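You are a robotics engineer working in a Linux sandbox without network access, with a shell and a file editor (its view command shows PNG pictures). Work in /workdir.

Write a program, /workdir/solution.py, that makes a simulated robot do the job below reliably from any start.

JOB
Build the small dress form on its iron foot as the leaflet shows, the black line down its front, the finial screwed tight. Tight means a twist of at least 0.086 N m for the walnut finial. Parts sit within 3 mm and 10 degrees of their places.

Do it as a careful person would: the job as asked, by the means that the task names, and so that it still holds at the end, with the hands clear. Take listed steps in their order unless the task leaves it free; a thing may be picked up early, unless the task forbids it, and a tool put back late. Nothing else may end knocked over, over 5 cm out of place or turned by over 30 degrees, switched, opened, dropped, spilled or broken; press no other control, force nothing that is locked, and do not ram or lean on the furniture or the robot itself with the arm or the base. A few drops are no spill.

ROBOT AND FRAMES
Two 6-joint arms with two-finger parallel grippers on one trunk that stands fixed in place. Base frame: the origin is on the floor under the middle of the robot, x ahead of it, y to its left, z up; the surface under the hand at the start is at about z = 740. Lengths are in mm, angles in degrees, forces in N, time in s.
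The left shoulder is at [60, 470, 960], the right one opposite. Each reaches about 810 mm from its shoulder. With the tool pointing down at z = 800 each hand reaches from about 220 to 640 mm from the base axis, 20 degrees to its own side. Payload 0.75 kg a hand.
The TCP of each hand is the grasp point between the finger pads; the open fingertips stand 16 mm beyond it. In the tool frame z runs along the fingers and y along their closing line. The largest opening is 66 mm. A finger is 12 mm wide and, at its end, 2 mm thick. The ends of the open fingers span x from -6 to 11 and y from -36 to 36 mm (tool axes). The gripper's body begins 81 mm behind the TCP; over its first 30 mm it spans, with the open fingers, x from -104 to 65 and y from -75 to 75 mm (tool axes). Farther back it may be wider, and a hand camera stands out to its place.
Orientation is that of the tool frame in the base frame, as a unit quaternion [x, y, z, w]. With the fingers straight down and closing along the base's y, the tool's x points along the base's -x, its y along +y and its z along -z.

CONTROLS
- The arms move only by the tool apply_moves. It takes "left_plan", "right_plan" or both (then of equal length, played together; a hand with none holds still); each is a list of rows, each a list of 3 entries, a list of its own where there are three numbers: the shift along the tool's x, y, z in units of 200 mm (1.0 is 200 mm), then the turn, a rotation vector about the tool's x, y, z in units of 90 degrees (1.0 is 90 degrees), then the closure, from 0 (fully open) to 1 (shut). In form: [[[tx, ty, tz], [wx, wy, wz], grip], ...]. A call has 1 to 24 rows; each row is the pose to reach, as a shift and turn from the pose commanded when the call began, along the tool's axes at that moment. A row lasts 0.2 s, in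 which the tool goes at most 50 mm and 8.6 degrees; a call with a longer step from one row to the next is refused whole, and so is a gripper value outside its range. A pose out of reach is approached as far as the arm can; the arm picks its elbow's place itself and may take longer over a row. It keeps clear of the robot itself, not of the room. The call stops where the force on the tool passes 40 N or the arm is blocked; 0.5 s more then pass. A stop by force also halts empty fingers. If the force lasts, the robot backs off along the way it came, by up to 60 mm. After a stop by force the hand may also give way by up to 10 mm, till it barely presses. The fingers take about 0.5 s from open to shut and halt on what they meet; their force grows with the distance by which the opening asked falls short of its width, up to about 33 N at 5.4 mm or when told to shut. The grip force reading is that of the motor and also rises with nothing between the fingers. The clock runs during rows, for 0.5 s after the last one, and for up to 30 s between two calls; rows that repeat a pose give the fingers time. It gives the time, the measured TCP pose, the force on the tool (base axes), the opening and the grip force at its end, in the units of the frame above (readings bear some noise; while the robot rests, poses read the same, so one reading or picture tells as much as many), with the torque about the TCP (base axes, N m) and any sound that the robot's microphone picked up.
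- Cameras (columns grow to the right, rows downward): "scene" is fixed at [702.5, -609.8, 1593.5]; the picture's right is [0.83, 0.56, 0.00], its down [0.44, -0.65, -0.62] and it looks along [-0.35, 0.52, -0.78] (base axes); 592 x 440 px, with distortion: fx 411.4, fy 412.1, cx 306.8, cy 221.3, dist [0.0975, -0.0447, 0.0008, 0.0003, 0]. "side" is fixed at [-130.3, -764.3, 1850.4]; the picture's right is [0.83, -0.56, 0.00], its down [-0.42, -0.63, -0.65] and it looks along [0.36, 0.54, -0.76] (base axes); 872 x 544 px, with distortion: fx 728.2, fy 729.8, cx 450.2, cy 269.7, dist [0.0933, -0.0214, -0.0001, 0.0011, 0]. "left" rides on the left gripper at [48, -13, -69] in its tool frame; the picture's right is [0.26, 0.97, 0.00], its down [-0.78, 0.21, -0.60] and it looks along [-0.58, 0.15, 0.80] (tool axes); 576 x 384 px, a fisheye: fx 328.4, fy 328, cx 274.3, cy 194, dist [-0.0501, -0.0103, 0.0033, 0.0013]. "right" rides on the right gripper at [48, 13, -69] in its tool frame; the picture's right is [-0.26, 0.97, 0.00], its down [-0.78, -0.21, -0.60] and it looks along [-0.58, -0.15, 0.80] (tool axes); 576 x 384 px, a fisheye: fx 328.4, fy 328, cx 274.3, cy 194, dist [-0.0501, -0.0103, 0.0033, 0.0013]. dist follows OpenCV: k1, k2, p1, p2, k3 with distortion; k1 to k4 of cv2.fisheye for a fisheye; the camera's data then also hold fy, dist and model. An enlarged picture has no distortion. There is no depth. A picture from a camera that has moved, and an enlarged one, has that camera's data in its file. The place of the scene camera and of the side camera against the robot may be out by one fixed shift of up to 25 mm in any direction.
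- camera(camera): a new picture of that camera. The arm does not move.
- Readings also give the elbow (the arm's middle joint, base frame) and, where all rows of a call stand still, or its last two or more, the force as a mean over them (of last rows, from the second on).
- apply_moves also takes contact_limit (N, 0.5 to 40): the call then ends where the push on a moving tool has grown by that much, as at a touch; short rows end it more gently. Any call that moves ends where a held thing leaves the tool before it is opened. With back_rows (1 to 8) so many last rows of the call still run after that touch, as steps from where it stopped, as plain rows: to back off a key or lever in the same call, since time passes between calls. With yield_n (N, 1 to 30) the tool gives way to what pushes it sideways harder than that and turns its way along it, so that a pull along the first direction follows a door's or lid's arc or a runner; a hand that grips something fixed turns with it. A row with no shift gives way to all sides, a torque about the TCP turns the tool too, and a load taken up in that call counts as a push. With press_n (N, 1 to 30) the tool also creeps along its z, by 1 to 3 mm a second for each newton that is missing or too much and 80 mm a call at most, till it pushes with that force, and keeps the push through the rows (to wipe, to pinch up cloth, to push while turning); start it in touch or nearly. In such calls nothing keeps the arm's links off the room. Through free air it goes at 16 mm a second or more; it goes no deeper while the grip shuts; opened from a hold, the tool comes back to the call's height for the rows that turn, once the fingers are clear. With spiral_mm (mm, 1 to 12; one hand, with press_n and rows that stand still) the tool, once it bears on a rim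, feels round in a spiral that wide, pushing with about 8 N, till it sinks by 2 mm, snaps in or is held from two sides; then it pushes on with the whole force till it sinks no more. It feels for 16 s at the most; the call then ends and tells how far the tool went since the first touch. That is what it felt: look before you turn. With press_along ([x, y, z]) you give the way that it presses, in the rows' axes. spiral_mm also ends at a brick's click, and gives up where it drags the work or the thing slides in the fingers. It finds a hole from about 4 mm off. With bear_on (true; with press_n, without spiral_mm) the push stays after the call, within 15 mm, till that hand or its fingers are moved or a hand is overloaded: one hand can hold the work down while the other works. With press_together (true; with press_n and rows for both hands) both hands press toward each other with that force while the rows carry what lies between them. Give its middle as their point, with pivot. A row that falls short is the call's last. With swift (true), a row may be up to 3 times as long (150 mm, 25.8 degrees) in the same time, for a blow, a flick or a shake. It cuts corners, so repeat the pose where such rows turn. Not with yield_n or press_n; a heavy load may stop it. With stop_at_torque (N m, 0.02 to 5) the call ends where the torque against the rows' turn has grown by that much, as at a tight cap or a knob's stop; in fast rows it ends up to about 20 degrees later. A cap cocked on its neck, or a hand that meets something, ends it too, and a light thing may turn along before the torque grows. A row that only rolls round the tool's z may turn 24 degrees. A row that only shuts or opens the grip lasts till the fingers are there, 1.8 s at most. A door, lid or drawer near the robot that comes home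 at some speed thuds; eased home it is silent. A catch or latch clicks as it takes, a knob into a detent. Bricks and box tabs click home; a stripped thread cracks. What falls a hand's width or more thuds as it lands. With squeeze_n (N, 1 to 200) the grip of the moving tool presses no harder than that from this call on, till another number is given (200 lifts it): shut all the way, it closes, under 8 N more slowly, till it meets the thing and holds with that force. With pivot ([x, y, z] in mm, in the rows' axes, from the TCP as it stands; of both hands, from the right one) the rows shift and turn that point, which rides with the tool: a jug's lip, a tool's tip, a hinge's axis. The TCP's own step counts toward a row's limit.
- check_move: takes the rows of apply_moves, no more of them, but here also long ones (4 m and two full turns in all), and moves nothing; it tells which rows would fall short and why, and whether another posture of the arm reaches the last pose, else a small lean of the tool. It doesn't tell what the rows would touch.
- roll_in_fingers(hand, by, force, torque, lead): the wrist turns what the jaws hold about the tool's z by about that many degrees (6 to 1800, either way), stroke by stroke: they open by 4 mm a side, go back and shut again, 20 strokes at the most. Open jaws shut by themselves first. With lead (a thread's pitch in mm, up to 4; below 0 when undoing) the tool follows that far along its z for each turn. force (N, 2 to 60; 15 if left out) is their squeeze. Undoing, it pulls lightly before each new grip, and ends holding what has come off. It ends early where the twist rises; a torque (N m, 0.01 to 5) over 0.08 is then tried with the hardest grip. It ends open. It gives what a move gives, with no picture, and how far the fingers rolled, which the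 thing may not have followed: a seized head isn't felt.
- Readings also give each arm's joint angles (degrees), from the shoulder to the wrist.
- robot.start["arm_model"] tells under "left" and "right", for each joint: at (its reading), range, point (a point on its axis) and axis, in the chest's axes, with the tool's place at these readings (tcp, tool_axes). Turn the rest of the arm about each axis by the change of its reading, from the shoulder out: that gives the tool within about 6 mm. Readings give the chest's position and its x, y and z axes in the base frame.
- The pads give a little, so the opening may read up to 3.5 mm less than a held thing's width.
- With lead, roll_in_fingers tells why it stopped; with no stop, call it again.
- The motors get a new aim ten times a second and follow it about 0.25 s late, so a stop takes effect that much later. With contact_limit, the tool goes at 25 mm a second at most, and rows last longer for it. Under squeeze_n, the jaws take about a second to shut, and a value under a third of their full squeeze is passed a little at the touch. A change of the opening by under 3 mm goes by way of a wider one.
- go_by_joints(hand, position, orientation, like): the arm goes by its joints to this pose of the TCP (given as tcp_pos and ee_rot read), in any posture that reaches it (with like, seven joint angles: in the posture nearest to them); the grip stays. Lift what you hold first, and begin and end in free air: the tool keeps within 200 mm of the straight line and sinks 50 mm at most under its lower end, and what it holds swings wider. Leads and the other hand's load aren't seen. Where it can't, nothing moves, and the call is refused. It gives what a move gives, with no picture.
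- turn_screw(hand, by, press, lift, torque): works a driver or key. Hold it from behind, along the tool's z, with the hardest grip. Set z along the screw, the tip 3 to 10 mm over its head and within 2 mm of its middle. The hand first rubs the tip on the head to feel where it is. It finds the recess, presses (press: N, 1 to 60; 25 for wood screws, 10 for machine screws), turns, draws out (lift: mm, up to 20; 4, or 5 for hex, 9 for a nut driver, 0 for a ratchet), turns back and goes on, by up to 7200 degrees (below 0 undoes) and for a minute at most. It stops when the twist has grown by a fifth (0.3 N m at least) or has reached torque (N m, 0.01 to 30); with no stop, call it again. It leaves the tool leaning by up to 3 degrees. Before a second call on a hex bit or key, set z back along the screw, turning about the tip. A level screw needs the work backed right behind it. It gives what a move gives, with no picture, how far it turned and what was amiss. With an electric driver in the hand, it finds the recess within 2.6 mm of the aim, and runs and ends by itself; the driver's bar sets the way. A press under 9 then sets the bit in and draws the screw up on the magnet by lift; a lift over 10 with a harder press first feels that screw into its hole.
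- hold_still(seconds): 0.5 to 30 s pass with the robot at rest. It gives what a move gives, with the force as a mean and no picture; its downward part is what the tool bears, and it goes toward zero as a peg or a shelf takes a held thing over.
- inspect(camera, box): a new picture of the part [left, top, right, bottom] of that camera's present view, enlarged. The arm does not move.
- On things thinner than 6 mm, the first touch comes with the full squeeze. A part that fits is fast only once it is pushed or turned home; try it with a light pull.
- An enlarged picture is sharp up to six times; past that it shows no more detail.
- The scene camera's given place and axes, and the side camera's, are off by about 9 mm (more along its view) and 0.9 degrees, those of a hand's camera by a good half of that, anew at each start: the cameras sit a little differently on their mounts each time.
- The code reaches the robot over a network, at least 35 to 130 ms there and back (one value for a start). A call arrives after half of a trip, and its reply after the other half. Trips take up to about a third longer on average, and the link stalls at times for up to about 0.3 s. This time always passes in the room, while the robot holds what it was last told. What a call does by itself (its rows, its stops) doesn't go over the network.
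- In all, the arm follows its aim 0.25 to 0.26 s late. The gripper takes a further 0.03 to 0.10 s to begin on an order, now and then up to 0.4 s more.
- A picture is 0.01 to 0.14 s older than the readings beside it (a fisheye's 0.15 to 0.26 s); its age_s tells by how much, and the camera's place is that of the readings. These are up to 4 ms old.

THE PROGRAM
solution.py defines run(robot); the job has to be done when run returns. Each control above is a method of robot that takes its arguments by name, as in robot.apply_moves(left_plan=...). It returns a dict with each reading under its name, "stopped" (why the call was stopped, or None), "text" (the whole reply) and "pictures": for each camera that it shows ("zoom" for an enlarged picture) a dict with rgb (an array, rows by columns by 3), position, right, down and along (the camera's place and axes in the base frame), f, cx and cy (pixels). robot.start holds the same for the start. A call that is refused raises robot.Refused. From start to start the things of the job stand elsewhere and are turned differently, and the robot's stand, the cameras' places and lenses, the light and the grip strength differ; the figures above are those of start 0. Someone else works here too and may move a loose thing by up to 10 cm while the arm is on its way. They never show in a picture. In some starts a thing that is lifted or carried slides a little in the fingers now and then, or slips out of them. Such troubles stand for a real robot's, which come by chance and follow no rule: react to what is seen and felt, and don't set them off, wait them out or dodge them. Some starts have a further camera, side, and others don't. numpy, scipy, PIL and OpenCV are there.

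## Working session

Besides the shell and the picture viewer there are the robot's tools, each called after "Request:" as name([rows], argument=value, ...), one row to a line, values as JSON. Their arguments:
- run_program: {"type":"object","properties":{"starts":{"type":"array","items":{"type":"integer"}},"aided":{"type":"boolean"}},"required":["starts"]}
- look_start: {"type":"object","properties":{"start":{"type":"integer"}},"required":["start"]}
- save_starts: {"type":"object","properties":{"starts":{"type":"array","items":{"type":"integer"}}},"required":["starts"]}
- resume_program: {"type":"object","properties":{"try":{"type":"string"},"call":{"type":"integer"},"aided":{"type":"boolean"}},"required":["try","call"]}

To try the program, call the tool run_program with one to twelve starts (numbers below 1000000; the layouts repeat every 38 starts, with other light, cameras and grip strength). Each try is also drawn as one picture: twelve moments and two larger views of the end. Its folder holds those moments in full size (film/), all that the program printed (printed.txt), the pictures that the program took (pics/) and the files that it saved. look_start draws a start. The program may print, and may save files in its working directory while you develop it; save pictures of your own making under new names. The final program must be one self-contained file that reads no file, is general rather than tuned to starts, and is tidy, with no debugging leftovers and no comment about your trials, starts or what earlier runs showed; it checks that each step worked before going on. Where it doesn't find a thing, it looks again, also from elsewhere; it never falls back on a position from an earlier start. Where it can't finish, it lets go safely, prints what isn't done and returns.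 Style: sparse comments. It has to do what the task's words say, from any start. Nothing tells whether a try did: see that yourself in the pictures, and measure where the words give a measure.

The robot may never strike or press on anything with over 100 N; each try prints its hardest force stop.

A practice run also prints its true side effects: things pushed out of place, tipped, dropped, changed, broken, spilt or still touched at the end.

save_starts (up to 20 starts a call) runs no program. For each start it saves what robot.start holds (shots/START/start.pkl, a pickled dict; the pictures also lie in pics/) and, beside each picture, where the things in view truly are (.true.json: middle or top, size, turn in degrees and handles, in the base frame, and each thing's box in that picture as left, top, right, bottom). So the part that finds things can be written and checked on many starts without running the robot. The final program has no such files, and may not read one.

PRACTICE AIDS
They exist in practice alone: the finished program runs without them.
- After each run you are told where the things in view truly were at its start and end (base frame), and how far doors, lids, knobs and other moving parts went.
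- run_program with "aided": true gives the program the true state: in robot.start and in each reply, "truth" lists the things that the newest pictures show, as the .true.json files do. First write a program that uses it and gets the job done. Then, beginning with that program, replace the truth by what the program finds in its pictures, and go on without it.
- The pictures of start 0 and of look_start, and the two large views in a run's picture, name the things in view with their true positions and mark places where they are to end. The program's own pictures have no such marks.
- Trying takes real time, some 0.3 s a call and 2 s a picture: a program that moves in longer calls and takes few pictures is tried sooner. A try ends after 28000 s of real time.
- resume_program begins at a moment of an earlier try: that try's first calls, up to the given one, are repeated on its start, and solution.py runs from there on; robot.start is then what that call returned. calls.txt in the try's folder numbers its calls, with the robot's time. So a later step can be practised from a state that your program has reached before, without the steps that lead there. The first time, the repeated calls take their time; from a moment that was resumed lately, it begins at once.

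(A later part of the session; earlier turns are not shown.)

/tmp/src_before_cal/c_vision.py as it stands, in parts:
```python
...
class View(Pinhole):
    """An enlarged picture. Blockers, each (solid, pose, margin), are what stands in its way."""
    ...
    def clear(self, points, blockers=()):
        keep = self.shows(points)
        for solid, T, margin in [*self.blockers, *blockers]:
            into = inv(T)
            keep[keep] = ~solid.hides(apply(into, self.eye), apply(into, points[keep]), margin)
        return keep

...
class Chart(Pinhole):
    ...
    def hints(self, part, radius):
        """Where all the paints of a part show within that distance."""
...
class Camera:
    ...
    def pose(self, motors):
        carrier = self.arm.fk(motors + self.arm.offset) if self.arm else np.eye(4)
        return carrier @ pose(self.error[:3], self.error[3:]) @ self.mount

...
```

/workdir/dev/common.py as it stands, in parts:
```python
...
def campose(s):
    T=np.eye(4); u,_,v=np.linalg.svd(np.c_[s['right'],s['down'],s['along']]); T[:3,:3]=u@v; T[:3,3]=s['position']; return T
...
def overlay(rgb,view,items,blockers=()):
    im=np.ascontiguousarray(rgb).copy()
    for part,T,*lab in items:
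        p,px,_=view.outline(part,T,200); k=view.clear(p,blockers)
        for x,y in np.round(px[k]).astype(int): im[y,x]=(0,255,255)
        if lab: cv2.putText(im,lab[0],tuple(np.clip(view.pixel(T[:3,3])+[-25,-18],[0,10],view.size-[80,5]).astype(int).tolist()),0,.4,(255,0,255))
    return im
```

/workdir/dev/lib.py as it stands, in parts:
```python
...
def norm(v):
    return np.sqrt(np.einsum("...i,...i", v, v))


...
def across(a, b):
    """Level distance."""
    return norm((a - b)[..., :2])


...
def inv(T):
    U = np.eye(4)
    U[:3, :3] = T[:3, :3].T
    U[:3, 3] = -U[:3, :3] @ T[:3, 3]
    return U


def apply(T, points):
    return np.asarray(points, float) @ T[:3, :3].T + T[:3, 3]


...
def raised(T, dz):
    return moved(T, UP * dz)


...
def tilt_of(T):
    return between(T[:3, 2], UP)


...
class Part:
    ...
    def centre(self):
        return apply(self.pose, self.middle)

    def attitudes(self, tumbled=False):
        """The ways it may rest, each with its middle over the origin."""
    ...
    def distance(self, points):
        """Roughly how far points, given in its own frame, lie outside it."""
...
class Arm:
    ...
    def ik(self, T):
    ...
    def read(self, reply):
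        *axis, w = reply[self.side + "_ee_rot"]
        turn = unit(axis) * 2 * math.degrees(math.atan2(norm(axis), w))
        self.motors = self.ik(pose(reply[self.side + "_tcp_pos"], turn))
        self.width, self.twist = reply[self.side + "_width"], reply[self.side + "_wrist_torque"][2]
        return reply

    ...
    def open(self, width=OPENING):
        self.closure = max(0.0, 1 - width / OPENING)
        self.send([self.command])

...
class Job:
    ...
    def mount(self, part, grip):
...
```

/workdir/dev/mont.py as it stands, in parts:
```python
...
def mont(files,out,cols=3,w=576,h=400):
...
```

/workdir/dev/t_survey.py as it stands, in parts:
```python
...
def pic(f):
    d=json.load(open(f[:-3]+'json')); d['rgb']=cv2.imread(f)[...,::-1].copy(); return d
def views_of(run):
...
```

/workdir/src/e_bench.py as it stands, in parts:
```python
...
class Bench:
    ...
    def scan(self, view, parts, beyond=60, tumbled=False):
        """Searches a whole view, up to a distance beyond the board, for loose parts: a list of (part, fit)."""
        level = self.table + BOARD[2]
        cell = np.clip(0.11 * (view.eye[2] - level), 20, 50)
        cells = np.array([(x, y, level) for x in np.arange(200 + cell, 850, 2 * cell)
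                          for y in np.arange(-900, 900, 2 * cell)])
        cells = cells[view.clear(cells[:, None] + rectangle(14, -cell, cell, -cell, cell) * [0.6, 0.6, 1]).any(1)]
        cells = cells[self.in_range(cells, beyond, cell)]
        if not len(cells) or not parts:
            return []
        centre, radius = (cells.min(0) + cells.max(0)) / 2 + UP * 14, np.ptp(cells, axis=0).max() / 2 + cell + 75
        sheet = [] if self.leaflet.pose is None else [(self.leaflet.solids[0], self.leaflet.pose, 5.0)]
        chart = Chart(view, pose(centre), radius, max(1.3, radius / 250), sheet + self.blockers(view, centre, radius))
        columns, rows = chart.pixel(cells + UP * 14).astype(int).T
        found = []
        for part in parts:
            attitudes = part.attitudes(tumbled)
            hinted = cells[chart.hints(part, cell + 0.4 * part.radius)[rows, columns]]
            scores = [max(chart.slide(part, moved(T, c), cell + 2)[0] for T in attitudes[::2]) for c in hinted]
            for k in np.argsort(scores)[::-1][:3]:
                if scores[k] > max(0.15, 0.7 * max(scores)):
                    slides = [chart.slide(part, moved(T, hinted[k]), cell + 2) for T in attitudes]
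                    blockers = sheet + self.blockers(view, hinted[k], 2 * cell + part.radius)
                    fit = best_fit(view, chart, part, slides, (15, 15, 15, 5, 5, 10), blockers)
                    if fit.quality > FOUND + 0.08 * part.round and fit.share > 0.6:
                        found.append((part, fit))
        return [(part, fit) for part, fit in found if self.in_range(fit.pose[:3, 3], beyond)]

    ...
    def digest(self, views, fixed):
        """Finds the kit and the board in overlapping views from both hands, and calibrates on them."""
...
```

```bash
cd /workdir && cat src/f_plan.py
```

```text
# ---------------------------------------------------------------- planning

STANDOFF = 60.0
LEANS, ALL_LEANS = (0, 12, -12, 22, -22, 30, -30, 37, -37, 44, -44, 53, -53), range(-84, 85, 3)
PAD_HEIGHTS = {"column": 44, "plate": 9.5, "hem": 14, "waist": 15, "rib": 18, "ring": 9.2, "finial": 15}
STAND = (118, -122)  # How far the upper front edge of the robot's stand lies ahead of the shoulders and above them.


def block(x0, x1, y0, y1, z0, z1):
    sides = [np.linspace(a, b, math.ceil((b - a) / 24) + 1) for a, b in ((x0, x1), (y0, y1), (z0, z1))]
    return np.array([p for p in itertools.product(*sides) if any(v in (s[0], s[-1]) for v, s in zip(p, sides))])


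# The right hand's rail, camera, bracket and wrist.
HAND_POINTS = np.r_[block(-24, 24, -79, 79, -97, -71), block(36, 68, 2, 27, -90, -66),
                    block(-117, -35, -28, 28, -135, -90), block(-36, 36, -36, 36, -225, -100)]
FINGER_POINTS = np.concatenate([np.linspace(a, b, 6) for a, b in zip(FINGER.points, FINGER.points[4:])])
FOREARM_POINTS = block(-24, 24, -24, 24, 0, LINK)[::2]


def backed(T, distance):
    return T @ pose((0, 0, -distance))


def standoff(arm, tool):
    """The posture from which to approach a pose: straight behind it, or a little steeper."""
    poses = [backed(moved(tool, 0, unit(np.cross(UP, tool[:3, 2])) * steeper), STANDOFF) for steeper in (0, 10)]
    return next((q for T in poses[:1 + (tool[2, 2] > -0.85)] if (q := arm.solve(T, 4)) is not None), None)


class Grip:
    """A pose of the tool in a part's frame: pads at a point, closing line turned by yaw, fingers leaning about it."""

    def __init__(self, point, yaw, lean, width, cost=0.0, frame=np.eye(4)):
        self.pose = placed(frame @ hinge("z", yaw) @ hinge("y", 180 - lean), PAD, point)
        self.point, self.lean, self.width, self.cost = point, lean, width, cost + abs(lean) / 30
        self.opening = min(OPENING, width + 24, 2.1 * width)

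    @property
    def slant(self):
        return between(self.pose[:3, 2], -UP)


def grips_for(part, T, leans):
    """The grips worth trying on a part that rests as in pose T."""
    body, tilt, upward = part.solids[0], tilt_of(T), bearing(T[2, :3])
    height, width = PAD_HEIGHTS.get(part.name, 12), np.ptp(body.corners[:, 1])
    if part.slab and 50 < tilt < 130:
        point = part.middle + heading(upward) * (max(part.solids[1].corners @ heading(upward)) + 9)
        return [Grip(point, yaw, lean, part.height, 2, hinge("z", upward) @ hinge("y", 90))
                for lean in leans for yaw in (90, -90)]
    if part.round and tilt < 60:
        return [Grip(UP * (height + min(abs(lean), 53) / 20), upward + yaw, lean, width)
                for lean in leans for yaw in range(0, 360, 15)]
    if part.round:
        return [Grip(UP * share * part.height, upward + yaw, side * lean, width, abs(0.6 - share))
                for lean in (37, 44, 53, 66, 78, 90, 102, 114, 126, 134) for side in (1, -1)
                for yaw in (0, 15, -15, 180, 165, 195) for share in (0.6, 0.2)[:1 + (part.height > 40 and lean > 60)]]
    if tilt > 90:
        return [Grip((0, body.middle[1], 0.3 * part.height), yaw, wrap(180 + lean), width)
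                for lean in leans for yaw in (0, 180)]
    if part.name == "shoulder":  # Its sides taper: only its peg gives a hold.
        return peg_grips(part, leans, 0)
    return peg_grips(part, leans, 2) + [Grip((0, body.middle[1], height + abs(lean) / 30), yaw, lean, width)
                                        for lean in leans for yaw in (0, 180)]


def peg_grips(part, leans, cost):
    """Across the peg's flats, a little askew, or from corner to corner."""
    a, b, c, d = part.solids[1].points[:4]
    holds = [(UP * part.height, skew, d[1] - a[1] + abs(skew) / 4, abs(skew) / 8) for skew in (0, 20, -20)]
    holds += [((p + q) / 2, bearing(q - p) + 90, norm(q - p), 3) for p, q in ((c, d), (a, c), (b, d))]
    return [Grip(point + UP * (7.3 + abs(lean) / 25), yaw + turn, lean, width, cost + worse)
            for point, yaw, width, worse in holds for turn in (0, 180) for lean in leans]


def set_down_attitudes(part, grip, start, upright):
    """How to hold a part as it is let go: as it lay at the start, upright, or leaning so that it falls upright."""
    if not upright:
        poses = [placed(start, part.middle, (0, 0, 0))]
    elif grip.slant < 60:
        poses = [spin(0)]
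    else:
        poses = [pose(turn=unit(np.cross(UP, grip.pose[:3, 2])) * (grip.slant - lean)) for lean in (58, 50)]
    points = np.r_[part.corners, finger_ends(grip.pose, grip.width)]
    return [raised(T, -apply(T, points)[:, 2].min()) for T in poses]


class Planner:
    def __init__(self, bench):
        self.bench = bench
        self.builder = self.site = self.dock = None
        self.berth = 30

    def body(self, arm, q, width, load=None):
        tool = arm.fk(q)
        forearm = hinge("z", q[0], arm.shoulder) @ hinge("y", q[1]) @ hinge("y", q[2], (CRANK, 0, LINK))
        finger = FINGER_POINTS + [0, width / 2, 0]
        hand = np.r_[finger, finger * [1, -1, 1], HAND_POINTS * [1, arm.mirror, 1]]
        if load:
            hand = np.r_[hand, apply(inv(arm.grip), load.corners[::2])]
        return np.r_[apply(tool, hand), apply(forearm, FOREARM_POINTS)]

    def clearance(self, points, things, berth=8):
        """The least distance from the parts, the leaflet, the robot's own stand and, less strictly, the ground."""
        bench = self.bench
        if bench.leaflet.pose is None:
            return np.minimum(points[:, 2] - bench.table - 120, 730 - points[:, 0]).min()
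        least = (points[:, 2] - bench.table - BOARD[2] * (bench.on_board(points) > -1)).min() + 3
        least = min(least, (points[:, [0, 2]] - bench.arms[0].shoulder[[0, 2]] - STAND).max(1).min())
        x, y, z = apply(inv(bench.leaflet.pose), points).T
        back, half, top = LEAFLET
        least = min(least, np.maximum.reduce([0.87 * (z * back / top - x), np.abs(y) - half, z - top]).min() - 8)
        for part, T in things:
            near = points[norm(points - apply(T, part.middle)) < part.radius + 40]
            if len(near):
                stacked = T[2, 3] > bench.table + 25
                least = min(least, part.distance(apply(inv(T), near)).min() - berth * stacked)
        return least

    def room(self, arm, postures):
        """The clearance of an arm, as it is now loaded, from everything, the other arm included."""
        points = np.concatenate([self.body(arm, q, arm.width if arm.load else OPENING, arm.load) for q in postures])
        other = self.other(arm)
        balls = apply(other.tool, [(0, 0, -25), (-25, 0, -105), (0, 0, -195)])
        apart = (norm(points[:, None] - balls) - [70, 100, 60]).min()
        return min(apart, self.clearance(points, self.bench.standing(arm.load)))

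    def other(self, arm):
        return next(a for a in self.bench.arms if a is not arm)

    def route(self, arm, goal):
        """Postures that lead to the goal through free air."""
        start = arm.aim

        def lifted(q, z):
            T = arm.fk(q)
            if z <= T[2, 3]:
                return q
            inward = -heading(q[0])
            return next((p for d in range(0, 200, 15)
                         if (p := arm.solve(moved(T, UP * (z - T[2, 3]) + inward * d), 3)) is not None), q)

        def free(stations, margin):
            for a, b in zip(stations, stations[1:]):
                n = int(np.max(np.abs(b - a) / [2, 2, 3, 6, 6, 10])) + 3
                sweep = np.linspace(a, b, n)[1:-1]
                needed = min([margin] + [self.room(arm, [q]) - 2 for q in (a, b) if q is start or q is goal])
                ends = [self.room(arm, [q]) for q in (a, b) if q is not start and q is not goal]
                if min([self.room(arm, sweep), *ends]) < needed or n > 9 and self.room(arm, sweep[3:-3]) < margin:
                    return False
            return True

        top = max(arm.fk(q)[2, 3] for q in (start, goal))
        heights = sorted([top] + [self.bench.table + z for z in (0, 110, 160, 230, 300, 370, 430)])
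        ways = [[lifted(start, z), lifted(goal, z)] for z in heights]
        detours = [[a, np.r_[a[0], PARK[1:]], np.r_[b[0], PARK[1:5], b[5]], b] for a, b in ways[::2]]
        ways += [[lifted(start, z), via, lifted(via, arm.fk(goal)[2, 3]), lifted(goal, z)]
                 for z in self.bench.table + np.array([75, 110, 160]) for via in self.waypoints(arm, goal, z)]
        detours += [[lifted(start, z), lifted(via, z), via] for z in heights[-3::2]
                    for via in self.waypoints(arm, goal, arm.fk(goal)[2, 3])]
        if arm.load:
            ways.sort(key=lambda way: self.exposure(arm, [start, *way, goal]))
        ways += detours
        for margin in (22, 10, 2):
            for way in ways:
                stations = [start] + [q for q in way if q is not start and q is not goal] + [goal]
                if free(stations, margin):
                    return stations[1:]
        raise Trouble(f"the {arm.side} arm finds no free way")

    def waypoints(self, arm, goal, z):
        """Postures like the goal, at a height over places of the board that are not far out of the way."""
        start, end, places = arm.tool[:3, 3], arm.fk(goal), self.board_grid(70, 60)
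        detour = across(places, start) + across(places, end[:3, 3]) - across(start, end[:3, 3])
        poses = [placed(spin(bearing(place - arm.shoulder) - goal[0]) @ end, (0, 0, 0), (*place[:2], z))
                 for place in places[detour < 220]]
        return [q for T in poses if (q := arm.solve(T, 5)) is not None]

    def exposure(self, arm, stations):
        """How much harm a slip along the way could do: more from high up, near the table's edge and over parts."""
        poses = [arm.fk(q) for a, b in zip(stations, stations[1:]) for q in np.linspace(a, b, 6)]
        rows = np.array([max(norm(shift) / 40, norm(turn) / 7) for shift, turn in map(gap, poses, poses[1:])])
        points = np.array(poses)[:, :3, 3]
        points = (points[1:] + points[:-1]) / 2
        height = np.maximum(points[:, 2] - self.bench.table - 30, 0)
        harm = 0.05 + height / 700 + np.exp(-np.maximum(self.bench.from_brink(points), 0) / (20 + 0.3 * height))
        for part, _ in self.bench.standing(arm.load):
            harm += 0.15 * (across(points, part.centre) < part.half.mean() + arm.load.half.mean() + 10)
        return rows @ harm

    def gaze(self, arm, point, distance, roll=None, slants=range(0, 90, 10), aside=40):
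        """A posture whose camera sees a point `aside` degrees off the fingers, at one of the slants from plumb."""
        outward = bearing(point - arm.shoulder)
        options = []
        for s, a, r in itertools.product(slants, range(-90, 91, 30), range(-160, 180, 20)):
            sight = hinge("z", outward + a, point) @ hinge("y", 180 - s) @ hinge("z", r, (0, 0, -distance))
            q = arm.solve(placed(sight @ hinge("y", aside), arm.camera.mount[:3, 3], sight[:3, 3]), 8)
            if q is not None:
                turn = np.abs(q - arm.aim).max() / 2 if roll is None else abs(wrap(r - roll))
                options.append((abs(s - slants[0]) * 3 + abs(a) / 2 + turn, q))
        return next((q for _, q in sorted(options, key=lambda o: o[0]) if self.room(arm, [q]) > 25), None)

    def display(self, arm):
        """A posture that holds the load upright over the board, beside the form and toward the other arm."""
        apart = self.other(arm).shoulder[1] - self.site[1, 3]
        for more, ahead, height in itertools.product((0, -30, 40), (0, -40, -80), (220, 320)):
            point = self.site[:3, 3] + [ahead, math.copysign(max(abs(apart) - 680, 150) + more, apart), height]
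            T = placed(spin(bearing(point - arm.shoulder) - arm.aim[0]) @ levelled(arm.tool, -UP), PAD, point)
            if (q := arm.solve(T, 5)) is not None and self.room(arm, [q]) > 25:
                return q
        return None

    def reaches(self, arm, T, grip, things, stretch=False):
        """The posture for a grip on a part at pose T, if there is room for it. May narrow the grip's opening."""
        tool = T @ grip.pose
        q = arm.solve(tool, 9, stretch) if tool[2, 2] < -0.5 else None
        if q is None or (above := standoff(arm, tool)) is None:
            return None
        if self.clearance(self.body(arm, above, OPENING), things, self.berth) > 8:
            for opening in (grip.opening, min(grip.opening, grip.width + 8)):
                if self.clearance(self.body(arm, q, opening), things, self.berth) > 2.9:
                    grip.opening = opening
                    return q
        return None

    def pickups(self, arm, part, T, things, most=np.inf, stretch=False):
        """The grips by which an arm can take a part at pose T, the best first."""
        options = []
        for grip in grips_for(part, T, ALL_LEANS if stretch else LEANS):
            if stretch and arm.ik(T @ grip.pose)[1] > SHOULDER_STOP:
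                grip.pose, grip.cost = backed(grip.pose, 3), grip.cost + 3
            if grip.cost <= most and (q := arm.solve(T @ grip.pose, 9, stretch)) is not None:
                awkward = abs(T[2, :3] @ grip.pose[:3, 1]) + norm(q - q.clip(LOWEST, HIGHEST))
                options.append((grip.cost + awkward + (abs(q[5] - arm.aim[5]) + abs(q[5]) + abs(q[3])) / 400, grip))
        return (grip for _, grip in sorted(options, key=lambda o: o[0])
                if self.reaches(arm, T, grip, things, stretch) is not None)

    def stack(self, part):
        """The form on its site as it will stand before that part goes on, and the part's seat."""
        kit, T = self.bench.kit, self.site
        below = []
        for lower in kit[:kit.index(part)]:
            below.append((lower, T))
            T = raised(T, lower.height)
        return below, T

    def later(self, part):
        """The things that will stand about when it is that part's turn."""
        kit = self.bench.kit
        return self.stack(part)[0] + self.bench.standing(*kit[:kit.index(part) + 1])

    def mounting_grip(self, part, T):
        """A straight grip by which the builder can both take the part from pose T and seat it."""
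        seat = self.stack(part)[1]
        options = []
        for grip in itertools.islice(self.pickups(self.builder, part, T, self.later(part), 0), 6):
            if (q := self.builder.solve(seat @ grip.pose, 6)) is not None:
                options.append((abs(q[5] - self.builder.ik(T @ grip.pose)[5]) + 10 * len(options), grip))
        return min(options, key=lambda o: o[0])[1] if options else None

    def off_lane(self, points, site):
        """Distance from the line along which the foot slides to a site."""
        start = self.bench.kit[0].pose[:2, 3]
        way, offsets = site[:2] - start, points[..., :2] - start
        return norm(offsets - way * np.clip(offsets @ way / (way @ way + 1e-6), 0, 1)[..., None])

    def board_grid(self, margin, spacing=20):
        x, y = BOARD[:2] - margin
        return apply(self.bench.board.pose, [(a, b, 0) for a in np.linspace(-x, x, int(2 * x / spacing) + 1)
                                             for b in np.linspace(-y, y, int(2 * y / spacing) + 1)])

    def choose_site(self):
        """The arm that builds, a place for the foot over which it can hold its hand upright, and a dock nearby
        where the other arm can leave parts for it."""
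        foot = self.bench.kit[0]
        loose = [part for part, T in self.bench.standing(foot) if across(T[:3, 3], foot.centre) > 10]
        places = np.array([part.centre for part in loose]).reshape(-1, 3)
        sizes = np.array([part.half.max() for part in loose])
        docks, options = self.board_grid(25), []
        for arm in self.bench.arms:
            fetched = (across(places, arm.shoulder) > 590).sum()
            cost = (np.maximum(across(docks, self.other(arm).shoulder) - 580, 0) / 50
                    + np.maximum(across(docks, arm.shoulder) - 570, 0)
                    + np.maximum(130 - self.bench.from_brink(docks), 0) / 35
                    + (across(docks[:, None], places) < 50 + sizes).sum(1))
            for site in [foot.pose[:3, 3], *self.board_grid(72)]:
                if 330 < across(site, arm.shoulder) < 460:
                    docking = cost + np.maximum(175 - across(docks, site), 0) / 15
                    blocking = (self.off_lane(places, site) < 68 + sizes) | (across(places, site) < 125)
                    total = (across(site, foot.centre) / 100 + 1.5 * blocking.sum() + fetched
                             + max(180 - self.bench.from_brink(site), 0) / 50)
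                    options.append((total + docking.min() * (fetched > 0), arm, site, docks[docking.argmin()]))
        if not options:
            raise Trouble("neither arm can work over the board")
        _, self.builder, site, self.dock = min(options, key=lambda o: o[0])
        self.site = placed(foot.pose, (0, 0, 0), site)

    def foot_astray(self):
        return across(self.bench.kit[0].centre, self.site[:3, 3]) > 15

    def haul(self, grip):
        """Postures that draw the foot to its site, the hand righting itself on the way."""
        foot = self.bench.kit[0]
        start, way = foot.pose @ grip.pose, (self.site - foot.pose)[:3, 3] * [1, 1, 0]
        way += unit(way) * 10
        return [self.builder.ik(placed(start @ hinge("y", max(grip.lean - 12, 0) * s), PAD,
                                       apply(start, PAD) + way * s - 2 * UP))
                for s in np.linspace(0, 1, int(norm(way) / 14) + 5)]

    def hauling_grip(self):
        foot = self.bench.kit[0]
        outward = bearing(foot.centre + self.site[:3, 3] - 2 * self.builder.shoulder) - yaw_of(foot.pose)
        for lean in range(12, 54, 3):
            grip = Grip(UP * 25, outward, lean, 27)
            if self.reaches(self.builder, foot.pose, grip, []) is not None:
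                return grip
        raise Trouble("the foot is out of reach")

    def lane(self):
        """Points that the foot and the hand will sweep through."""
        foot, grip = self.bench.kit[0], self.hauling_grip()
        rims = [apply(foot.pose, oval(z, 64, n=24)) + (self.site - foot.pose)[:3, 3] * s
                for s in np.linspace(0.1, 1, 15) for z in (2, 20)]
        return np.concatenate(rims + [self.body(self.builder, q, grip.opening) for q in self.haul(grip)[::2]])

    def in_the_way(self):
        """A part that lies in the foot's lane, or could not be reached once the form stands."""
        lane = self.lane() if self.foot_astray() else None
        for part, T in self.bench.standing(self.bench.kit[0]):
            if lane is not None and part.distance(apply(inv(T), lane)).min() < 6:
                return part
            if not self.within_reach(part, self.later(part)) and self.within_reach(part, self.bench.standing(part)):
                return part
        return None

    def within_reach(self, part, things):
        return any(any(self.pickups(arm, part, part.pose, things, stretch=stretch))
                   for stretch in (False, True) for arm in self.bench.arms)

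    def relocation(self, part, for_later):
        """An arm, a grip and a pose on the board from which the builder can mount the part, or None.
        A part on its side may first have to be laid so that the builder can stand it up."""
        things = self.bench.standing(part)
        lying, steepest = tilt_of(part.pose) > 60, 130 if part.slab else 60
        ways = [(1.9, True), (np.inf, True)] + [(np.inf, False)] * lying
        for stretch, (most, upright) in itertools.product((False, True), ways):
            for arm in (self.builder, self.other(self.builder)):
                grips = (grip for grip in self.pickups(arm, part, part.pose, things, most, stretch)
                         if grip.slant < steepest or not upright)
                grips = list(itertools.islice(grips, 150))
                for grip, T in self.settings(arm, part, grips[::1 + len(grips) // 45], part.pose, for_later, upright):
                    if (self.mounting_grip(part, self.stood(T)) if upright else
                            any(g.slant < steepest for g in self.pickups(self.builder, part, T, things))):
                        return arm, grip, T
        return None

    def stood(self, T):
        return raised(levelled(T), self.bench.board.pose[2, 3] - T[2, 3])

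    def settings(self, arm, part, grips, start, for_later=False, upright=True):
        """Grips and free poses on the board in which an arm can set down a part taken at `start`, the best first."""
        things = self.bench.standing(part)
        lane = self.lane() if self.foot_astray() else np.zeros((1, 3))
        others = np.concatenate([lane[lane[:, 2] < self.bench.table + 90], *(apply(T, p.corners) for p, T in things)])
        places = self.board_grid(22)
        space = np.min([across(places, other.centre) - other.half.mean() for other, _ in things], 0)
        space = np.minimum(space, self.off_lane(places, self.site[:3, 3]) - 64)
        if for_later:
            space = np.minimum(space, across(places, self.dock) - 50)
        space -= part.half.mean()
        apart, reach = across(places, self.site[:3, 3]), across(places, self.builder.shoulder)
        cost = np.maximum(50 - space, 0) * 4 + np.maximum(180 - apart, 0) * 3 + np.maximum(reach - 550, 0)
        cost += np.maximum((40 if upright else 80) - self.bench.on_board(places), 0) * 2
        cost += np.maximum(130 - self.bench.from_brink(places), 0) * 3
        cost += across(places, start[:3, 3] if arm is self.builder else arm.shoulder)
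        usable = (space > 8) & (reach > 250) & (reach < 578) & (across(places, arm.shoulder) < 740) & bool(grips)
        holds = [(grip, arm.ik(start @ grip.pose), spin(-bearing((A @ grip.pose)[:3, :3] @ [0.05, 0, 1])) @ A)
                 for grip in grips for A in set_down_attitudes(part, grip, start, upright)]
        for place in places[usable][np.argsort(cost[usable])][:80]:
            options = []
            for (grip, taken, attitude), yaw in itertools.product(holds, range(0, 360, 30)):
                T = hinge("z", bearing(place - arm.shoulder) + yaw, place) @ attitude
                if (q := arm.solve(T @ grip.pose, 9)) is not None:
                    options.append((grip.cost + np.abs(q - taken).max() / 150 + abs(taken[5]) / 400, grip, T))
            for _, grip, T in sorted(options, key=lambda o: o[0])[:12]:
                if part.distance(apply(inv(T), others)).min() > 9 and self.reaches(arm, T, grip, things) is not None:
                    yield grip, T
```

```bash
cd /workdir && sed -n 125,225p src/c_vision.py; cat dev/t_mock.py
```

```text
    """How well colours match a paint, from 0 to 1. Overexposed ones may be paler, those under the hand darker."""
    h0, h1, s0, s1, v0, v1 = PAINTS[paint]
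    h, s, v = cv2.split(cv2.cvtColor(np.maximum(np.exp(tone) - 40, 1), cv2.COLOR_RGB2HSV))
    off_hue = np.maximum(np.abs(wrap(h - (h0 + h1) / 2)) - (h1 - h0) / 2, 0) * np.minimum(s / 0.2, 1)
    s0, v0 = s0 - 0.02 * (v - 240).clip(0, 12), v0 * (0.4 if shaded else 1)
    return np.exp(-(off_hue / 6) ** 2 - ((s - s.clip(s0, s1)) / 0.12) ** 2 - (np.log(v / v.clip(v0, v1)) / 0.3) ** 2)


class Chart(Pinhole):
    """A view redrawn coarsely, square to the x-y plane of `frame`, to try many places of a part at once."""

    def __init__(self, view, frame, radius, grain, blockers=(), faint=0.04):
        eye, size = apply(inv(frame), view.eye), int(2 * radius / grain)
        super().__init__(frame @ pose(eye, (180, 0, 0)), eye[2] / grain,
                         size / 2 + eye[:2] * [1, -1] / grain, (size, size))
        grid = self.eye + eye[2] * self.ray(np.dstack(np.meshgrid(np.arange(size), np.arange(size))))
        blur = 0.4 * grain / view.grain(frame[:3, 3])
        self.tone = view.sample(view.pixel(grid), cv2.GaussianBlur(view.tone, (0, 0), blur))
        known = view.shows(grid).astype(np.uint8)
        for solid, T, _ in [*view.blockers, *blockers]:
            corners = self.pixel(apply(T, solid.corners)).clip(-1e5, 1e5)
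            cv2.fillConvexPoly(known, cv2.convexHull(corners.astype(np.int32)), 0)
        self.known = cv2.erode(known, np.ones((5, 5))) > 0
        gx, gy = cv2.Sobel(self.tone, -1, 1, 0) / 8, cv2.Sobel(self.tone, -1, 0, 1) / 8
        slopes = [contrast(gx * math.cos(a) + gy * math.sin(a)) for a in np.arange(8) * math.pi / 8]
        self.step, self.shaded, self.edges, self.paints = grain, view.shaded, [], {}
        for k in range(8):
            clean = np.maximum(slopes[k] - 1.2 * slopes[k - 4], 0)
            clean /= clean + faint
            clean = (cv2.dilate(clean, np.ones((3, 3))) + clean) / 2
            self.edges.append(cv2.GaussianBlur(np.where(self.known, clean, np.float32(0.2)), (0, 0), 0.7))

    def slide(self, part, T, radius):
        """The best score, and its pose, among the shifts of pose T within the plane."""
        grain = self.grain(apply(T, part.middle))
        n = math.ceil(radius / grain)

        def mean(images, pixels):
            corners = np.clip(np.round(pixels).astype(int) - n, 0, self.size - 2 * n - 1).tolist()
            return sum(im[y:y + 2 * n + 1, x:x + 2 * n + 1] for im, (x, y) in zip(images, corners)) / len(corners)

        _, pixels, normals = self.outline(part, T, 80)
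        facing = np.round(np.arctan2(normals[:, 1], normals[:, 0]) / math.pi * 8).astype(int) % 8
        score = mean([self.edges[k] for k in facing], pixels)
        for paint, points in self.patches(part, T):
            score = score * (0.4 + 0.6 * mean(itertools.repeat(self.paint(paint)), self.pixel(points)))
        y, x = np.unravel_index(score.argmax(), score.shape)
        return float(score[y, x]), moved(T, self.pose[:3, :2] @ [x - n, y - n] * grain)

    def paint(self, name):
        if name not in self.paints:
            self.paints[name] = np.where(self.known, likeness(self.tone, name, self.shaded), np.float32(0.2))
        return self.paints[name]

    def hints(self, part, radius):
        """Where all the paints of a part show within that distance."""
        grain, found = self.step, True
        for solid in part.solids[:2]:
            if solid.paint:
                k = max(2, int(0.5 * np.ptp(solid.corners, axis=0)[:2].min() / grain))
                solid_there = (cv2.blur(self.paint(solid.paint), (k, k)) > 0.5).astype(np.uint8)
                found = found & (cv2.dilate(solid_there, np.ones((int(2 * radius / grain),) * 2)) > 0)
        return found


class Fit:
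    """A part's pose, fitted to the edges of a view from a guess whose doubt (mm, degrees; base axes) is given."""

    def __init__(self, view, part, guess, doubt, blockers=(), reach=3.0):
        prior = np.diag(1 / np.square(doubt, dtype=float))
        self.grain = grain = view.grain(apply(guess, part.middle))
        self.pose, self.quality, self.share, self.afloat = guess, 0.0, 0.0, 0.0
        count = int(np.clip(4 * part.radius / grain, 100, 320))
        for reach in np.geomspace(np.clip(reach / grain, 4, 30), 2.5, 6):
            points, pixels, normals = view.outline(part, self.pose, count)
            keep = view.clear(points, blockers)
            if keep.sum() < 20:
                return
            points, pixels, normals = points[keep], pixels[keep], normals[keep]
            miss, strength = view.find_edges(pixels, normals, reach)
            seen = apply(inv(view.pose), points)
            pull = np.c_[normals, -(normals * seen[:, :2]).sum(1) / seen[:, 2]] * view.f / seen[:, 2:]
            pull = pull @ view.pose[:3, :3].T
            rates = np.c_[pull, np.radians(np.cross(points - self.pose[:3, 3], pull))]
            back, hold, step = np.concatenate(gap(self.pose, guess)), prior * (reach / 2.5) ** 2, np.zeros(6)
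            for width in (reach, reach / 2, reach / 3):
                weight = strength / (1 + ((miss - rates @ step) / width) ** 2) ** 2 / (1 + (0.25 / grain) ** 2)
                step = np.linalg.solve((rates.T * weight) @ rates + hold, rates.T @ (weight * miss) + hold @ back)
            self.pose = moved(self.pose, step[:3], step[3:])
        support = np.exp(-((miss - rates @ step) / max(1.2, 0.35 / grain)) ** 2) * np.minimum(strength / 0.4, 1)
        self.share, self.quality = keep.mean(), support.mean()
        if part.round:  # Seen from the side it is a plain oblong, which any two parallel lines would half match.
            facing = np.array([(normals @ heading(way)[:2]) ** 4 for way in range(0, 180, 30)])
            self.quality = min(self.quality, *(facing @ support + 2 * self.quality) / (facing.sum(1) + 2) + 0.3)
        self.quality *= min(1.0, 0.6 + 0.6 * self.share)
        for paint, points in view.patches(part, self.pose):
            points = points[view.clear(points, blockers)]
            match = likeness(view.sample(view.pixel(points)[None]), paint, view.shaded).mean() if len(points) else 0.3
            self.quality *= min(1.0, 0.5 + 1.2 * match)


import sys; sys.path.insert(0,'/workdir/dev')
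from t_plan import *
import traceback,types
V='-v' in sys.argv; SLIP=float(os.environ.get('SLIP',0)); SHUF='-r' in sys.argv
class Mock:
    Refused=KeyError
    def __init__(s,j,rng):
        s.j,s.rng,s.t=j,rng,0; s.T={p:p.pose for p in j.kit}; s.a={a.side:dict(arm=a,q=PARK.copy(),m=PARK.copy(),w=66.,held=None) for a in j.arms}; s.notes=[]; s.turned=0
    def reply(s,stop=None):
        r={'stopped':stop,'text':'','time':s.t}
        for k,a in s.a.items():
            T=a['arm'].fk(a['m'])
            if a['held']: T=raised(T,max(0,s.floor(a['held'][0],T@a['held'][1])))
            v=np.radians(turn_of(T)); r[k+'_tcp_pos']=T[:3,3]; r[k+'_ee_rot']=[*(unit(v)*math.sin(norm(v)/2)),math.cos(norm(v)/2)]; r[k+'_width']=a['w']; r[k+'_wrist_torque']=[0,0,.03+np.clip((s.turned-2100)*.004,0,.2)]
        return r
    def floor(s,p,T):
        k=s.j.kit.index(p); lo=s.j.kit[k-1]
        if k and across(T[:3,3],s.T[lo][:3,3])<6: return s.T[lo][2,3]+lo.height-T[2,3]
        return (749 if s.j.bench.on_board(T[:3,3])>-16 else 740)-apply(T,p.corners)[:,2].min()
    def snap(s,p,T):
        lo=s.T[s.j.kit[s.j.kit.index(p)-1]]
        return moved(T,(lo-T)[:3,3]*[1,1,0]) if T[2,3]>760 and tilt_of(T)<5 else T
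    def scatter(s,p,c,tumble):
        for n in range(2000):
            x=np.r_[c[:2]+s.rng.uniform(-1,1,2)*(70+n/5),749]
            if s.j.bench.on_board(x)>25 and all(across(x,T[:3,3])>p.radius+o.half.max()+5 for o,T in s.T.items() if o is not p): break
        A=p.attitudes(tumble) if tumble else p.attitudes()[:1]; s.T[p]=moved(spin(s.rng.uniform(0,360))@A[s.rng.integers(len(A))],x)
    def apply_moves(s,**k):
        side=[x for x in k if x.endswith('_plan')][0][:-5]; rows=k[side+'_plan']; a=s.a[side]; T0=P=a['arm'].fk(a['q']); assert len(rows)<=24; stop=None
        for t,w,g in rows:
            T=T0@pose(np.array(t)*200,np.array(w)*90); d,r=gap(P,T); assert norm(d)<50 and (norm(r)<8.6 or norm(d)<.01 and norm(r)<24),(d,r); P=T
            q=a['arm'].ik(T); a['m']=a['m'].clip(q-PLAY,q+PLAY)
        while a['held'] and a['held'][0].name!='foot' and 0.1<s.floor(a['held'][0],a['arm'].fk(a['m'])@a['held'][1])<25: a['m']=a['m']-[0,.02,0,0,0,0]
        a['q']=a['arm'].ik(T); T=a['arm'].fk(a['m']); s.t+=.2*len(rows)+.7; want=66*(1-g)
        if a['held']:
            p,G=a['held']; s.turned+=(p.name=='finial' and a['arm'].load is None)*rows[-1][1][2]*90; U=T@G; U=placed(levelled(U),UP*25,apply(U,UP*25)*[1,1,0]+UP*774) if p.name=='foot' else U; U=s.T[p]=raised(U,max(0,s.floor(p,U)))
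            if want>a['w']: a['held']=None; U=levelled(U) if tilt_of(U)<(74 if p.slab else 25) else moved(U,0,unit(np.cross(UP,U[:3,2]))*(90-tilt_of(U))*(tilt_of(U)<85)); s.T[p]=s.snap(p,raised(U,s.floor(p,U))); a['w']=want
            elif s.floor(p,U)<-20 and s.rng.random()<SLIP:
                a['held']=None; a['w']=0; stop='dropped'; s.scatter(p,U[:3,3],s.rng.random()<.6); s.notes.append('drop:%s/%d'%(p.name,tilt_of(s.T[p])))
            elif s.floor(p,U)<-20 and s.rng.random()<SLIP: a['held']=p,pose(s.rng.normal(0,2,3)*[1,0,1],(0,s.rng.normal(0,6),0))@G
        else:
            if g==1 and a['w']>1:
                for p,U in s.T.items():
                    if p.distance(apply(inv(U)@T,[PAD+[0,0,5]]))[0]<3: a['held']=p,inv(T)@U; want=26
            a['w']=want
        return s.reply(stop)
    def go_by_joints(s,hand,position,orientation,like):
        *x,w=orientation; a=s.a[hand]; a['q']=a['arm'].ik(pose(position,unit(np.array(x))*2*math.degrees(math.atan2(norm(np.array(x)),w)))); a['m']=a['q']; return s.reply()
def setup(seed,rng):
    j=world(seed%30)
    if SHUF:
        loose=[p for p in j.kit[1:] if tilt_of(p.pose)<1]
        for grp in ([p for p in loose if p.round],[p for p in loose if not p.round]):
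            for p,x in zip(grp,rng.permutation([p.pose[:3,3] for p in grp])): p.pose=pose(x,(0,0,rng.uniform(0,360)))
    m=Mock(j,rng); j.robot=m
    for a in j.arms: a.robot=m; a.reset(PARK); a.camera.take=lambda *a:None
    def look(camera,part,T,radius=14,*a,**k):
        U=m.T[part]
        if not part.keyed: U=U@spin(-yaw_of(inv(T)@U))
        m.T[part]=U
        for a in m.a.values():
            if a['held'] and a['held'][0] is part and not part.keyed and part.name!='finial': a['held']=part,inv(a['arm'].tool)@U
        return None,(types.SimpleNamespace(pose=U,quality=.9,share=1,afloat=0) if norm(gap(T,U)[0])<radius+6 and norm(gap(T,U)[1])<40 else None)
    def hunt(parts,near=None):
        if near is not None: j.hover_view(near)
        for p in parts: p.pose=m.T[p]
    j.look_at,j.hunt,j.survey=look,hunt,lambda:None; j.bench.rested=lambda v,p,f:f.pose
    j.bench.spot=lambda v,p,*a,**k:types.SimpleNamespace(pose=m.T.get(p,m.T[j.kit[10]]),quality=.9,share=1,afloat=0); lib.Fit=lambda v,p,T,d:types.SimpleNamespace(pose=T,quality=.9)
    def trace(*a):
        if V: print('%.0f'%m.t,*a)
        if a[0]=='TROUBLE' and 'dropped' not in str(a[1]): m.notes.append(str(a[1])[:48])
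    lib.trace=trace; lib.watch=lib.checkpoint=lib._looked=lambda *a:None
    return j,m
def trial(seed):
    rng=np.random.default_rng(seed); j,m=setup(seed,rng)
    if SLIP: p=j.kit[rng.integers(1,13)]; m.scatter(p,p.centre,False)
    try: j.work()
    except Exception: print(traceback.format_exc()[-700:])
    print(seed,'built',j.built,j.tight,'t %.0f'%m.t,'; '.join(dict.fromkeys(m.notes)),flush=True)
    if not j.tight: draw(j,m,seed)
def draw(j,m,seed):
    im=np.full((560,1000,3),255,np.uint8); y0=j.bench.board.pose[1,3]; px=lambda P:np.c_[500-(P[:,1]-y0),760-P[:,0]].astype(np.int32)
    for p in (j.bench.board,j.bench.leaflet): cv2.polylines(im,[cv2.convexHull(px(apply(p.pose,p.corners)))],True,(0,150,0),2)
    for a in j.arms: cv2.circle(im,tuple(px(a.shoulder[None])[0].tolist()),580,(255,0,0) if a is j.plan.builder else (200,200,200),2)
    for k,p in enumerate(j.kit):
        c=(0,0,255) if k==j.built else (0,0,0); cv2.polylines(im,[cv2.convexHull(px(apply(m.T[p],p.corners)))],True,c,2)
        if k>=j.built: cv2.putText(im,p.name[:4],tuple(px(m.T[p][None,:3,3])[0].tolist()),0,.8,c,2)
    cv2.imwrite('/tmp/mock_%d.png'%seed,im)
if __name__=='__main__':
  for x in sys.argv[1:]:
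    if x[0]!='-': trial(int(x))
```

```bash
cd /workdir && cat dev/hooks.py; cat dev/t_replay.py; ls runs/036_start36; awk 'NR>=300 && NR<=345' runs/036_start36/calls.txt | cut -c1-100
```

```text
# ---------------------------------------------------------------- DEV HOOKS
import os, pickle, time, traceback
np.set_printoptions(precision=1, suppress=True, linewidth=220)
DEV = dict(t=0.0, calls=0, n=0, watch=False, log=None, t0=time.time(), wall=3000, sim=1500, moves=[])


class Halt(BaseException):
    pass


def _fmt(v):
    return "%.1f" % v if isinstance(v, (float, np.floating)) else str(v)


def trace(*a):
    if DEV["log"] is None:
        DEV["log"] = open("log.txt", "w")
    print("%6.1f c%d" % (DEV["t"], DEV["calls"]), *map(_fmt, a), file=DEV["log"], flush=True)


def save(tag, im):
    os.makedirs("v", exist_ok=True)
    DEV["n"] += 1
    cv2.imwrite("v/%03d_%s.jpg" % (DEV["n"], tag), im[..., ::-1], [1, 92])
    return DEV["n"]


def watch(job, tag):
    if DEV["watch"]:
        v = job.fixed[0].take(job.seat()[:3, 3] + UP * 10, 70)
        trace("watch", save("w_%s_%s" % (job.kit[min(job.built, 12)].name, tag), v.rgb))


def _over(view, items):
    im = np.ascontiguousarray(view.rgb).copy()
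    for part, T, col in items:
        p, px, _ = view.outline(part, T, 260)
        for x, y in np.round(px[view.clear(p)]).astype(int):
            im[y, x] = col
    return im


class Spy:
    def __init__(self, robot):
        self._r, self.start, self.Refused = robot, robot.start, robot.Refused

    def __getattr__(self, name):
        f = getattr(self._r, name)

        def call(**k):
            if DEV["calls"] <= 1:
                DEV["t0"] = time.time()
            if time.time() - DEV["t0"] > DEV["wall"] or DEV["t"] > DEV["sim"] or os.path.exists("/workdir/STOP"):
                raise Halt()
            r = f(**k)
            DEV["calls"] += 1
            DEV["t"] = r.get("time", DEV["t"])
            DEV["last"] = r
            if r.get("stopped"):
                trace("STOPPED", name, r["stopped"])
            for line in r["text"].splitlines():
                if "sound" in line.lower() or "heard" in line.lower():
                    trace("SOUND", line)
            return r
        return call


def _wrap(cls, name, after=None, before=None):
    f = getattr(cls, name)

    def g(self, *a, **k):
        if before:
            before(self, *a, **k)
        r = f(self, *a, **k)
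        if after:
            after(self, r, *a, **k)
        return r
    setattr(cls, name, g)


def _looked(job, r, camera, part, T, *a, **k):
    view, fit = r
    if view is None:
        return trace("look", part.name, "NO VIEW")
    n = save(part.name, _over(view, [(part, fit.pose, (0, 255, 255))] if fit else [(part, T, (255, 0, 255))]))
    if not fit or fit.quality < SURE or DEV.get("keep"):
        pickle.dump(dict(rgb=view.rgb, f=view.f, centre=view.centre, pose=view.pose, T=T, name=part.name, args=(a[:2], {}),
                         fingers=[b[1] for b in view.blockers], poses=[p.pose for p in job.kit]), open("v/%03d.pkl" % n, "wb"))
    trace("look", n, camera.name, part.name, *(("q%.2f s%.2f" % (fit.quality, fit.share), *gap(T, fit.pose)) if fit else ("NONE",)))


def _surveyed(job, r):
    for a in job.arms:
        trace("cal", a.side, a.offset, a.camera.error, job.bench.table)
    for p in job.kit + [job.bench.board, job.bench.leaflet]:
        trace(" ", p.name, *((p.pose[:3, 3], yaw_of(p.pose), tilt_of(p.pose)) if p.pose is not None else ("MISSING",)))


def _grip(g):
    return "grip(z%.0f y%.0f l%.0f o%.0f)" % (g.point[2], bearing(g.pose[:3, 1]) - 90, g.lean, g.opening)


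_wrap(View, "__init__", lambda s, r, picture, *a: setattr(s, "rgb", picture["rgb"]))
_wrap(Job, "look_at", _looked)
_wrap(Job, "survey", _surveyed)
_wrap(Job, "close_on", lambda s, r, arm, part, grip: trace("closed w", arm.width, *gap(part.pose @ grip.pose, arm.tool)),
      lambda s, arm, part, grip: trace("== TAKE", part.name, arm.side, _grip(grip), part.pose[:3, 3]))
_wrap(Job, "put", None, lambda s, arm, T: trace("put", T[:3, 3], tilt_of(T)))
_wrap(Planner, "choose_site", lambda s, r: trace("site", s.builder.side, s.site[:3, 3], s.dock))
_wrap(Arm, "send", lambda s, r, *a, **k: DEV["moves"].append(dict(c=DEV["calls"], side=s.side, command=s.command, motors=s.motors, aim=s.aim - s.offset, trend=s.trend, sag=s.sag, n=len(a[0]), load=s.load and s.load.name, force=r[s.side + "_wrist_force"], torque=r[s.side + "_wrist_torque"], who=[f.name for f in traceback.extract_stack()[-9:] if f.name not in ("g", "<lambda>")])))
_wrap(Job, "hunt", lambda s, r, parts, near=None: parts and trace("hunted", [(p.name, p.pose is not None and (p.pose[:3, 3], round(tilt_of(p.pose)))) for p in parts]))


def _scanned(bench, hits, view, parts, beyond=60, tumbled=False):
    if beyond > 60 and DEV.setdefault("scans", 0) < 30:
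        DEV["scans"] += 1
        n = save("scan", _over(view, [(p, f.pose, (0, 255, 255)) for p, f in hits]))
        pickle.dump(dict(rgb=view.rgb, f=view.f, centre=view.centre, pose=view.pose, names=[p.name for p in parts],
                         fingers=[b[1] for b in view.blockers], poses=[p.pose for p in bench.kit], board=bench.board.pose,
                         leaflet=bench.leaflet.pose, table=bench.table), open("v/%03d.pkl" % n, "wb"))
        trace("scan", n, view.camera.name, *["%s q%.2f t%d %s;" % (p.name, f.quality, tilt_of(f.pose), f.pose[:3, 3].round()) for p, f in hits])


_wrap(Bench, "scan", _scanned)


class _Pickler(pickle.Pickler):
    def persistent_id(self, o):
        if isinstance(o, Spy):
            return "robot"
        return o.__name__ if isinstance(o, type) and globals().get(o.__name__) is o else None


def checkpoint(job, tag):
    os.makedirs("state", exist_ok=True)
    cams = job.fixed + [a.camera for a in job.arms]
    for c in cams:
        c.lens = dict(c.lens, rgb=np.zeros(c.lens["rgb"].shape[:2] + (0,)))
    _Pickler(open("state/%04d_%s.pkl" % (DEV["calls"], tag), "wb")).dump(job)


def restore(path, robot):
    u = pickle.Unpickler(open(path, "rb"))
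    u.persistent_load = lambda name: robot if name == "robot" else globals()[name]
    return u.load()


_run = run


def run(robot):
    try:
        pickle.dump(robot.start, open("start.pkl", "wb"))
        DEV.get("main", _run)(Spy(robot))
    except Halt:
        trace("HALT")
    except Exception:
        trace(traceback.format_exc())
    pickle.dump(DEV["moves"], open("moves.pkl", "wb"))
    trace("END cpu %.0f wall %.0f" % (time.process_time(), time.time() - DEV["t0"]))
import sys; sys.path.insert(0,'/workdir/dev')
from t_survey import *
lib.trace=lambda *a:0
run,x,y,yaw=sys.argv[1],*map(float,sys.argv[2:5])
st,j,V=views_of(run); b=j.bench; nominal=[a.camera.mount.copy() for a in j.arms]
b.find_leaflet=lambda c:None
b.digest(V,[]); k=int(y<0); a=j.arms[k]; print(a.offset,a.camera.error,b.table)
T=pose((x,y,b.table+9),(0,0,yaw)); seats=[]
for p in b.kit: seats.append(T); p.pose=None; T=raised(T,p.height)
ims=[]
for f in sorted(glob.glob(f'/workdir/runs/{run}/pics/*_zoom.png'))[11:]:
    s=pic(f)
    if across(np.array(s['position']),T[:3,3])>90: continue
    a.motors=a.ik(campose(s)@inv(nominal[k])); a.width=50; v=View(s,a.camera,True); v.rgb=s['rgb']
    ray=unit(v.ray(v.size/2)); d=[norm(np.cross(apply(U,p.middle)-v.eye,ray)) for p,U in zip(b.kit,seats)]
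    fits=[(p,b.spot(v,p,[U@spin(w) for w in (0,-15,-30)],12,(4,4,4,2.5,2.5,6),needed=.4)) for p,U,e in zip(b.kit,seats,d) if e<12 and 0.6<v.size[0]/2*v.grain(apply(U,p.middle))/(p.radius+18)<1.6]
    fits=[(p,q) for p,q in fits if q]
    if fits:
        p,q=max(fits,key=lambda o:o[1].quality); print(f[-12:-9],p.name,'q%.2f'%q.quality,q.pose[:3,3]-seats[b.kit.index(p)][:3,3],'yaw %.0f tilt %.1f roll %.0f'%(wrap(yaw_of(q.pose)-yaw),tilt_of(q.pose),a.motors[5]))
    ims.append(overlay(v.rgb,v,[(p,q.pose) for p,q in fits]))
mont(ims[-4:],'/tmp/m.png',4,440,440)
calls.txt
film
film.png
pics
printed.txt
solution.py
300 459.4 s apply_moves
301 460.6 s apply_moves
302 461.5 s apply_moves
303 462.9 s apply_moves
304 463.6 s apply_moves
305 468.2 s apply_moves
306 472.8 s apply_moves
307 472.9 s inspect
308 474.1 s apply_moves
309 475.4 s apply_moves
310 476.4 s apply_moves
311 477.3 s apply_moves
312 479.2 s apply_moves
313 480.1 s apply_moves
314 483.8 s apply_moves
315 485.3 s apply_moves
316 486.1 s go_by_joints
317 488.7 s apply_moves
318 488.7 s inspect
319 489.2 s inspect
320 489.4 s inspect
321 489.6 s inspect
322 489.7 s inspect
323 489.9 s inspect
324 490.0 s inspect
325 490.2 s inspect
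326 490.3 s inspect
327 490.5 s inspect
328 490.6 s inspect
329 490.8 s inspect
330 490.9 s inspect
331 492.8 s apply_moves
332 492.9 s inspect
333 493.0 s inspect
334 493.2 s inspect
335 495.9 s apply_moves
336 496.0 s inspect
337 500.1 s apply_moves
338 500.2 s inspect
339 502.7 s apply_moves
340 502.7 s inspect
341 506.3 s apply_moves
342 509.7 s apply_moves
343 509.8 s inspect
344 513.9 s apply_moves
345 514.0 s inspect
```

```bash
cd /workdir && python3 - <<'EOF'
def sub(p,a,b):
    s=open(p).read()
    if b in s: return
    assert s.count(a)==1,a
    open(p,'w').write(s.replace(a,b))
sub('src/c_vision.py','''    def hints(self, part, radius):
        """Where all the paints of a part show within that distance."""
        grain, found = self.step, True
        for solid in part.solids[:2]:
''','''    def hints(self, solids, radius):
        """Where the paints of all those solids show within that distance."""
        grain, found = self.step, True
        for solid in solids:
''')
sub('src/e_bench.py','''            attitudes = part.attitudes(tumbled)
            hinted = cells[chart.hints(part, cell + 0.4 * part.radius)[rows, columns]]
''','''            attitudes, showing = part.attitudes(tumbled), part.solids[:1 if tumbled else 2]
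            hinted = cells[chart.hints(showing, cell + 0.4 * part.radius)[rows, columns]]
''')
EOF
cat > dev/t_flip.py <<'EOF'
import sys; sys.path.insert(0,'/workdir/dev')
from t_survey import *
lib.trace=lambda *a:0
run='036_start36'
def state():
    st,j,V=views_of(run); b=j.bench; nominal=[a.camera.mount.copy() for a in j.arms]
    P=sorted(glob.glob(f'/workdir/runs/{run}/pics/*_zoom.png'))
    fixed=[pic(f) for f in P[9:9+len(j.fixed)]]
    for c,s in zip(j.fixed,fixed): c.take=lambda *a,c=c,s=s: View(s,c)
    b.digest(V,j.fixed)
    for c in j.fixed: del c.take
    return j,nominal,P
if __name__=='__main__':
    j,nominal,P=state(); b=j.bench
    off=b.kit[10].centre[:2]-[359,-331]; print('off',off,b.table,b.leaflet.pose[:3,3])
    T=pose((439+off[0],-215+off[1],b.table+9),(0,0,-92))
    for p in b.kit[:8]: p.pose=T; T=raised(T,p.height)
    b.kit[9].pose=pose((598+off[0],-299+off[1],b.table+9),(0,0,167)); b.kit[11].pose=pose((548+off[0],-205+off[1],b.table+9))
    bust=b.kit[8]; bust.pose=None; ims=[]
    print(sorted({round(tilt_of(A)) for A in bust.attitudes(True)}))
    for f in P:
        n=int(f[-12:-9])
        if not 318<=n<=352: continue
        s=pic(f); c=[c for c in j.fixed if norm(np.subtract(s['position'],c.lens['position']))<1]
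        if c: v=View(s,c[0])
        else:
            k=min((0,1),key=lambda k:across(j.arms[k].shoulder,np.array(s['position']))); a=j.arms[k]; a.motors=a.ik(campose(s)@inv(nominal[k])); a.width=66; v=View(s,a.camera)
        t=time.time(); hits=b.scan(v,[bust],250,True)
        print(n,v.camera.name,bool(v.clear(np.array([[510.,-19,764]]))[0]),'%.1fs'%(time.time()-t),[(round(q.quality,2),round(tilt_of(q.pose)),apply(q.pose,p.middle).round()) for p,q in hits])
        if hits: ims.append(overlay(s['rgb'],v,[(p,q.pose) for p,q in hits]))
    mont(ims[:8],'/tmp/m.png',4,440,440)
EOF
python3 dev/t_flip.py 2>&1 | tail -32 | cut -c1-220
```

```text
off [-7.49 -4.71] 740.2395112881768 [642.51 -15.62 748.55]
[0, 84, 88, 154, 158, 180]
321 right True 2.7s []
329 right True 1.8s []
332 left False 1.1s [(np.float64(0.9), 0, array([352., 215., 762.]))]
338 left False 3.2s []
347 right False 1.1s [(np.float64(0.88), 0, array([394., -44., 761.])), (np.float64(0.88), 0, array([394., -44., 761.]))]
```

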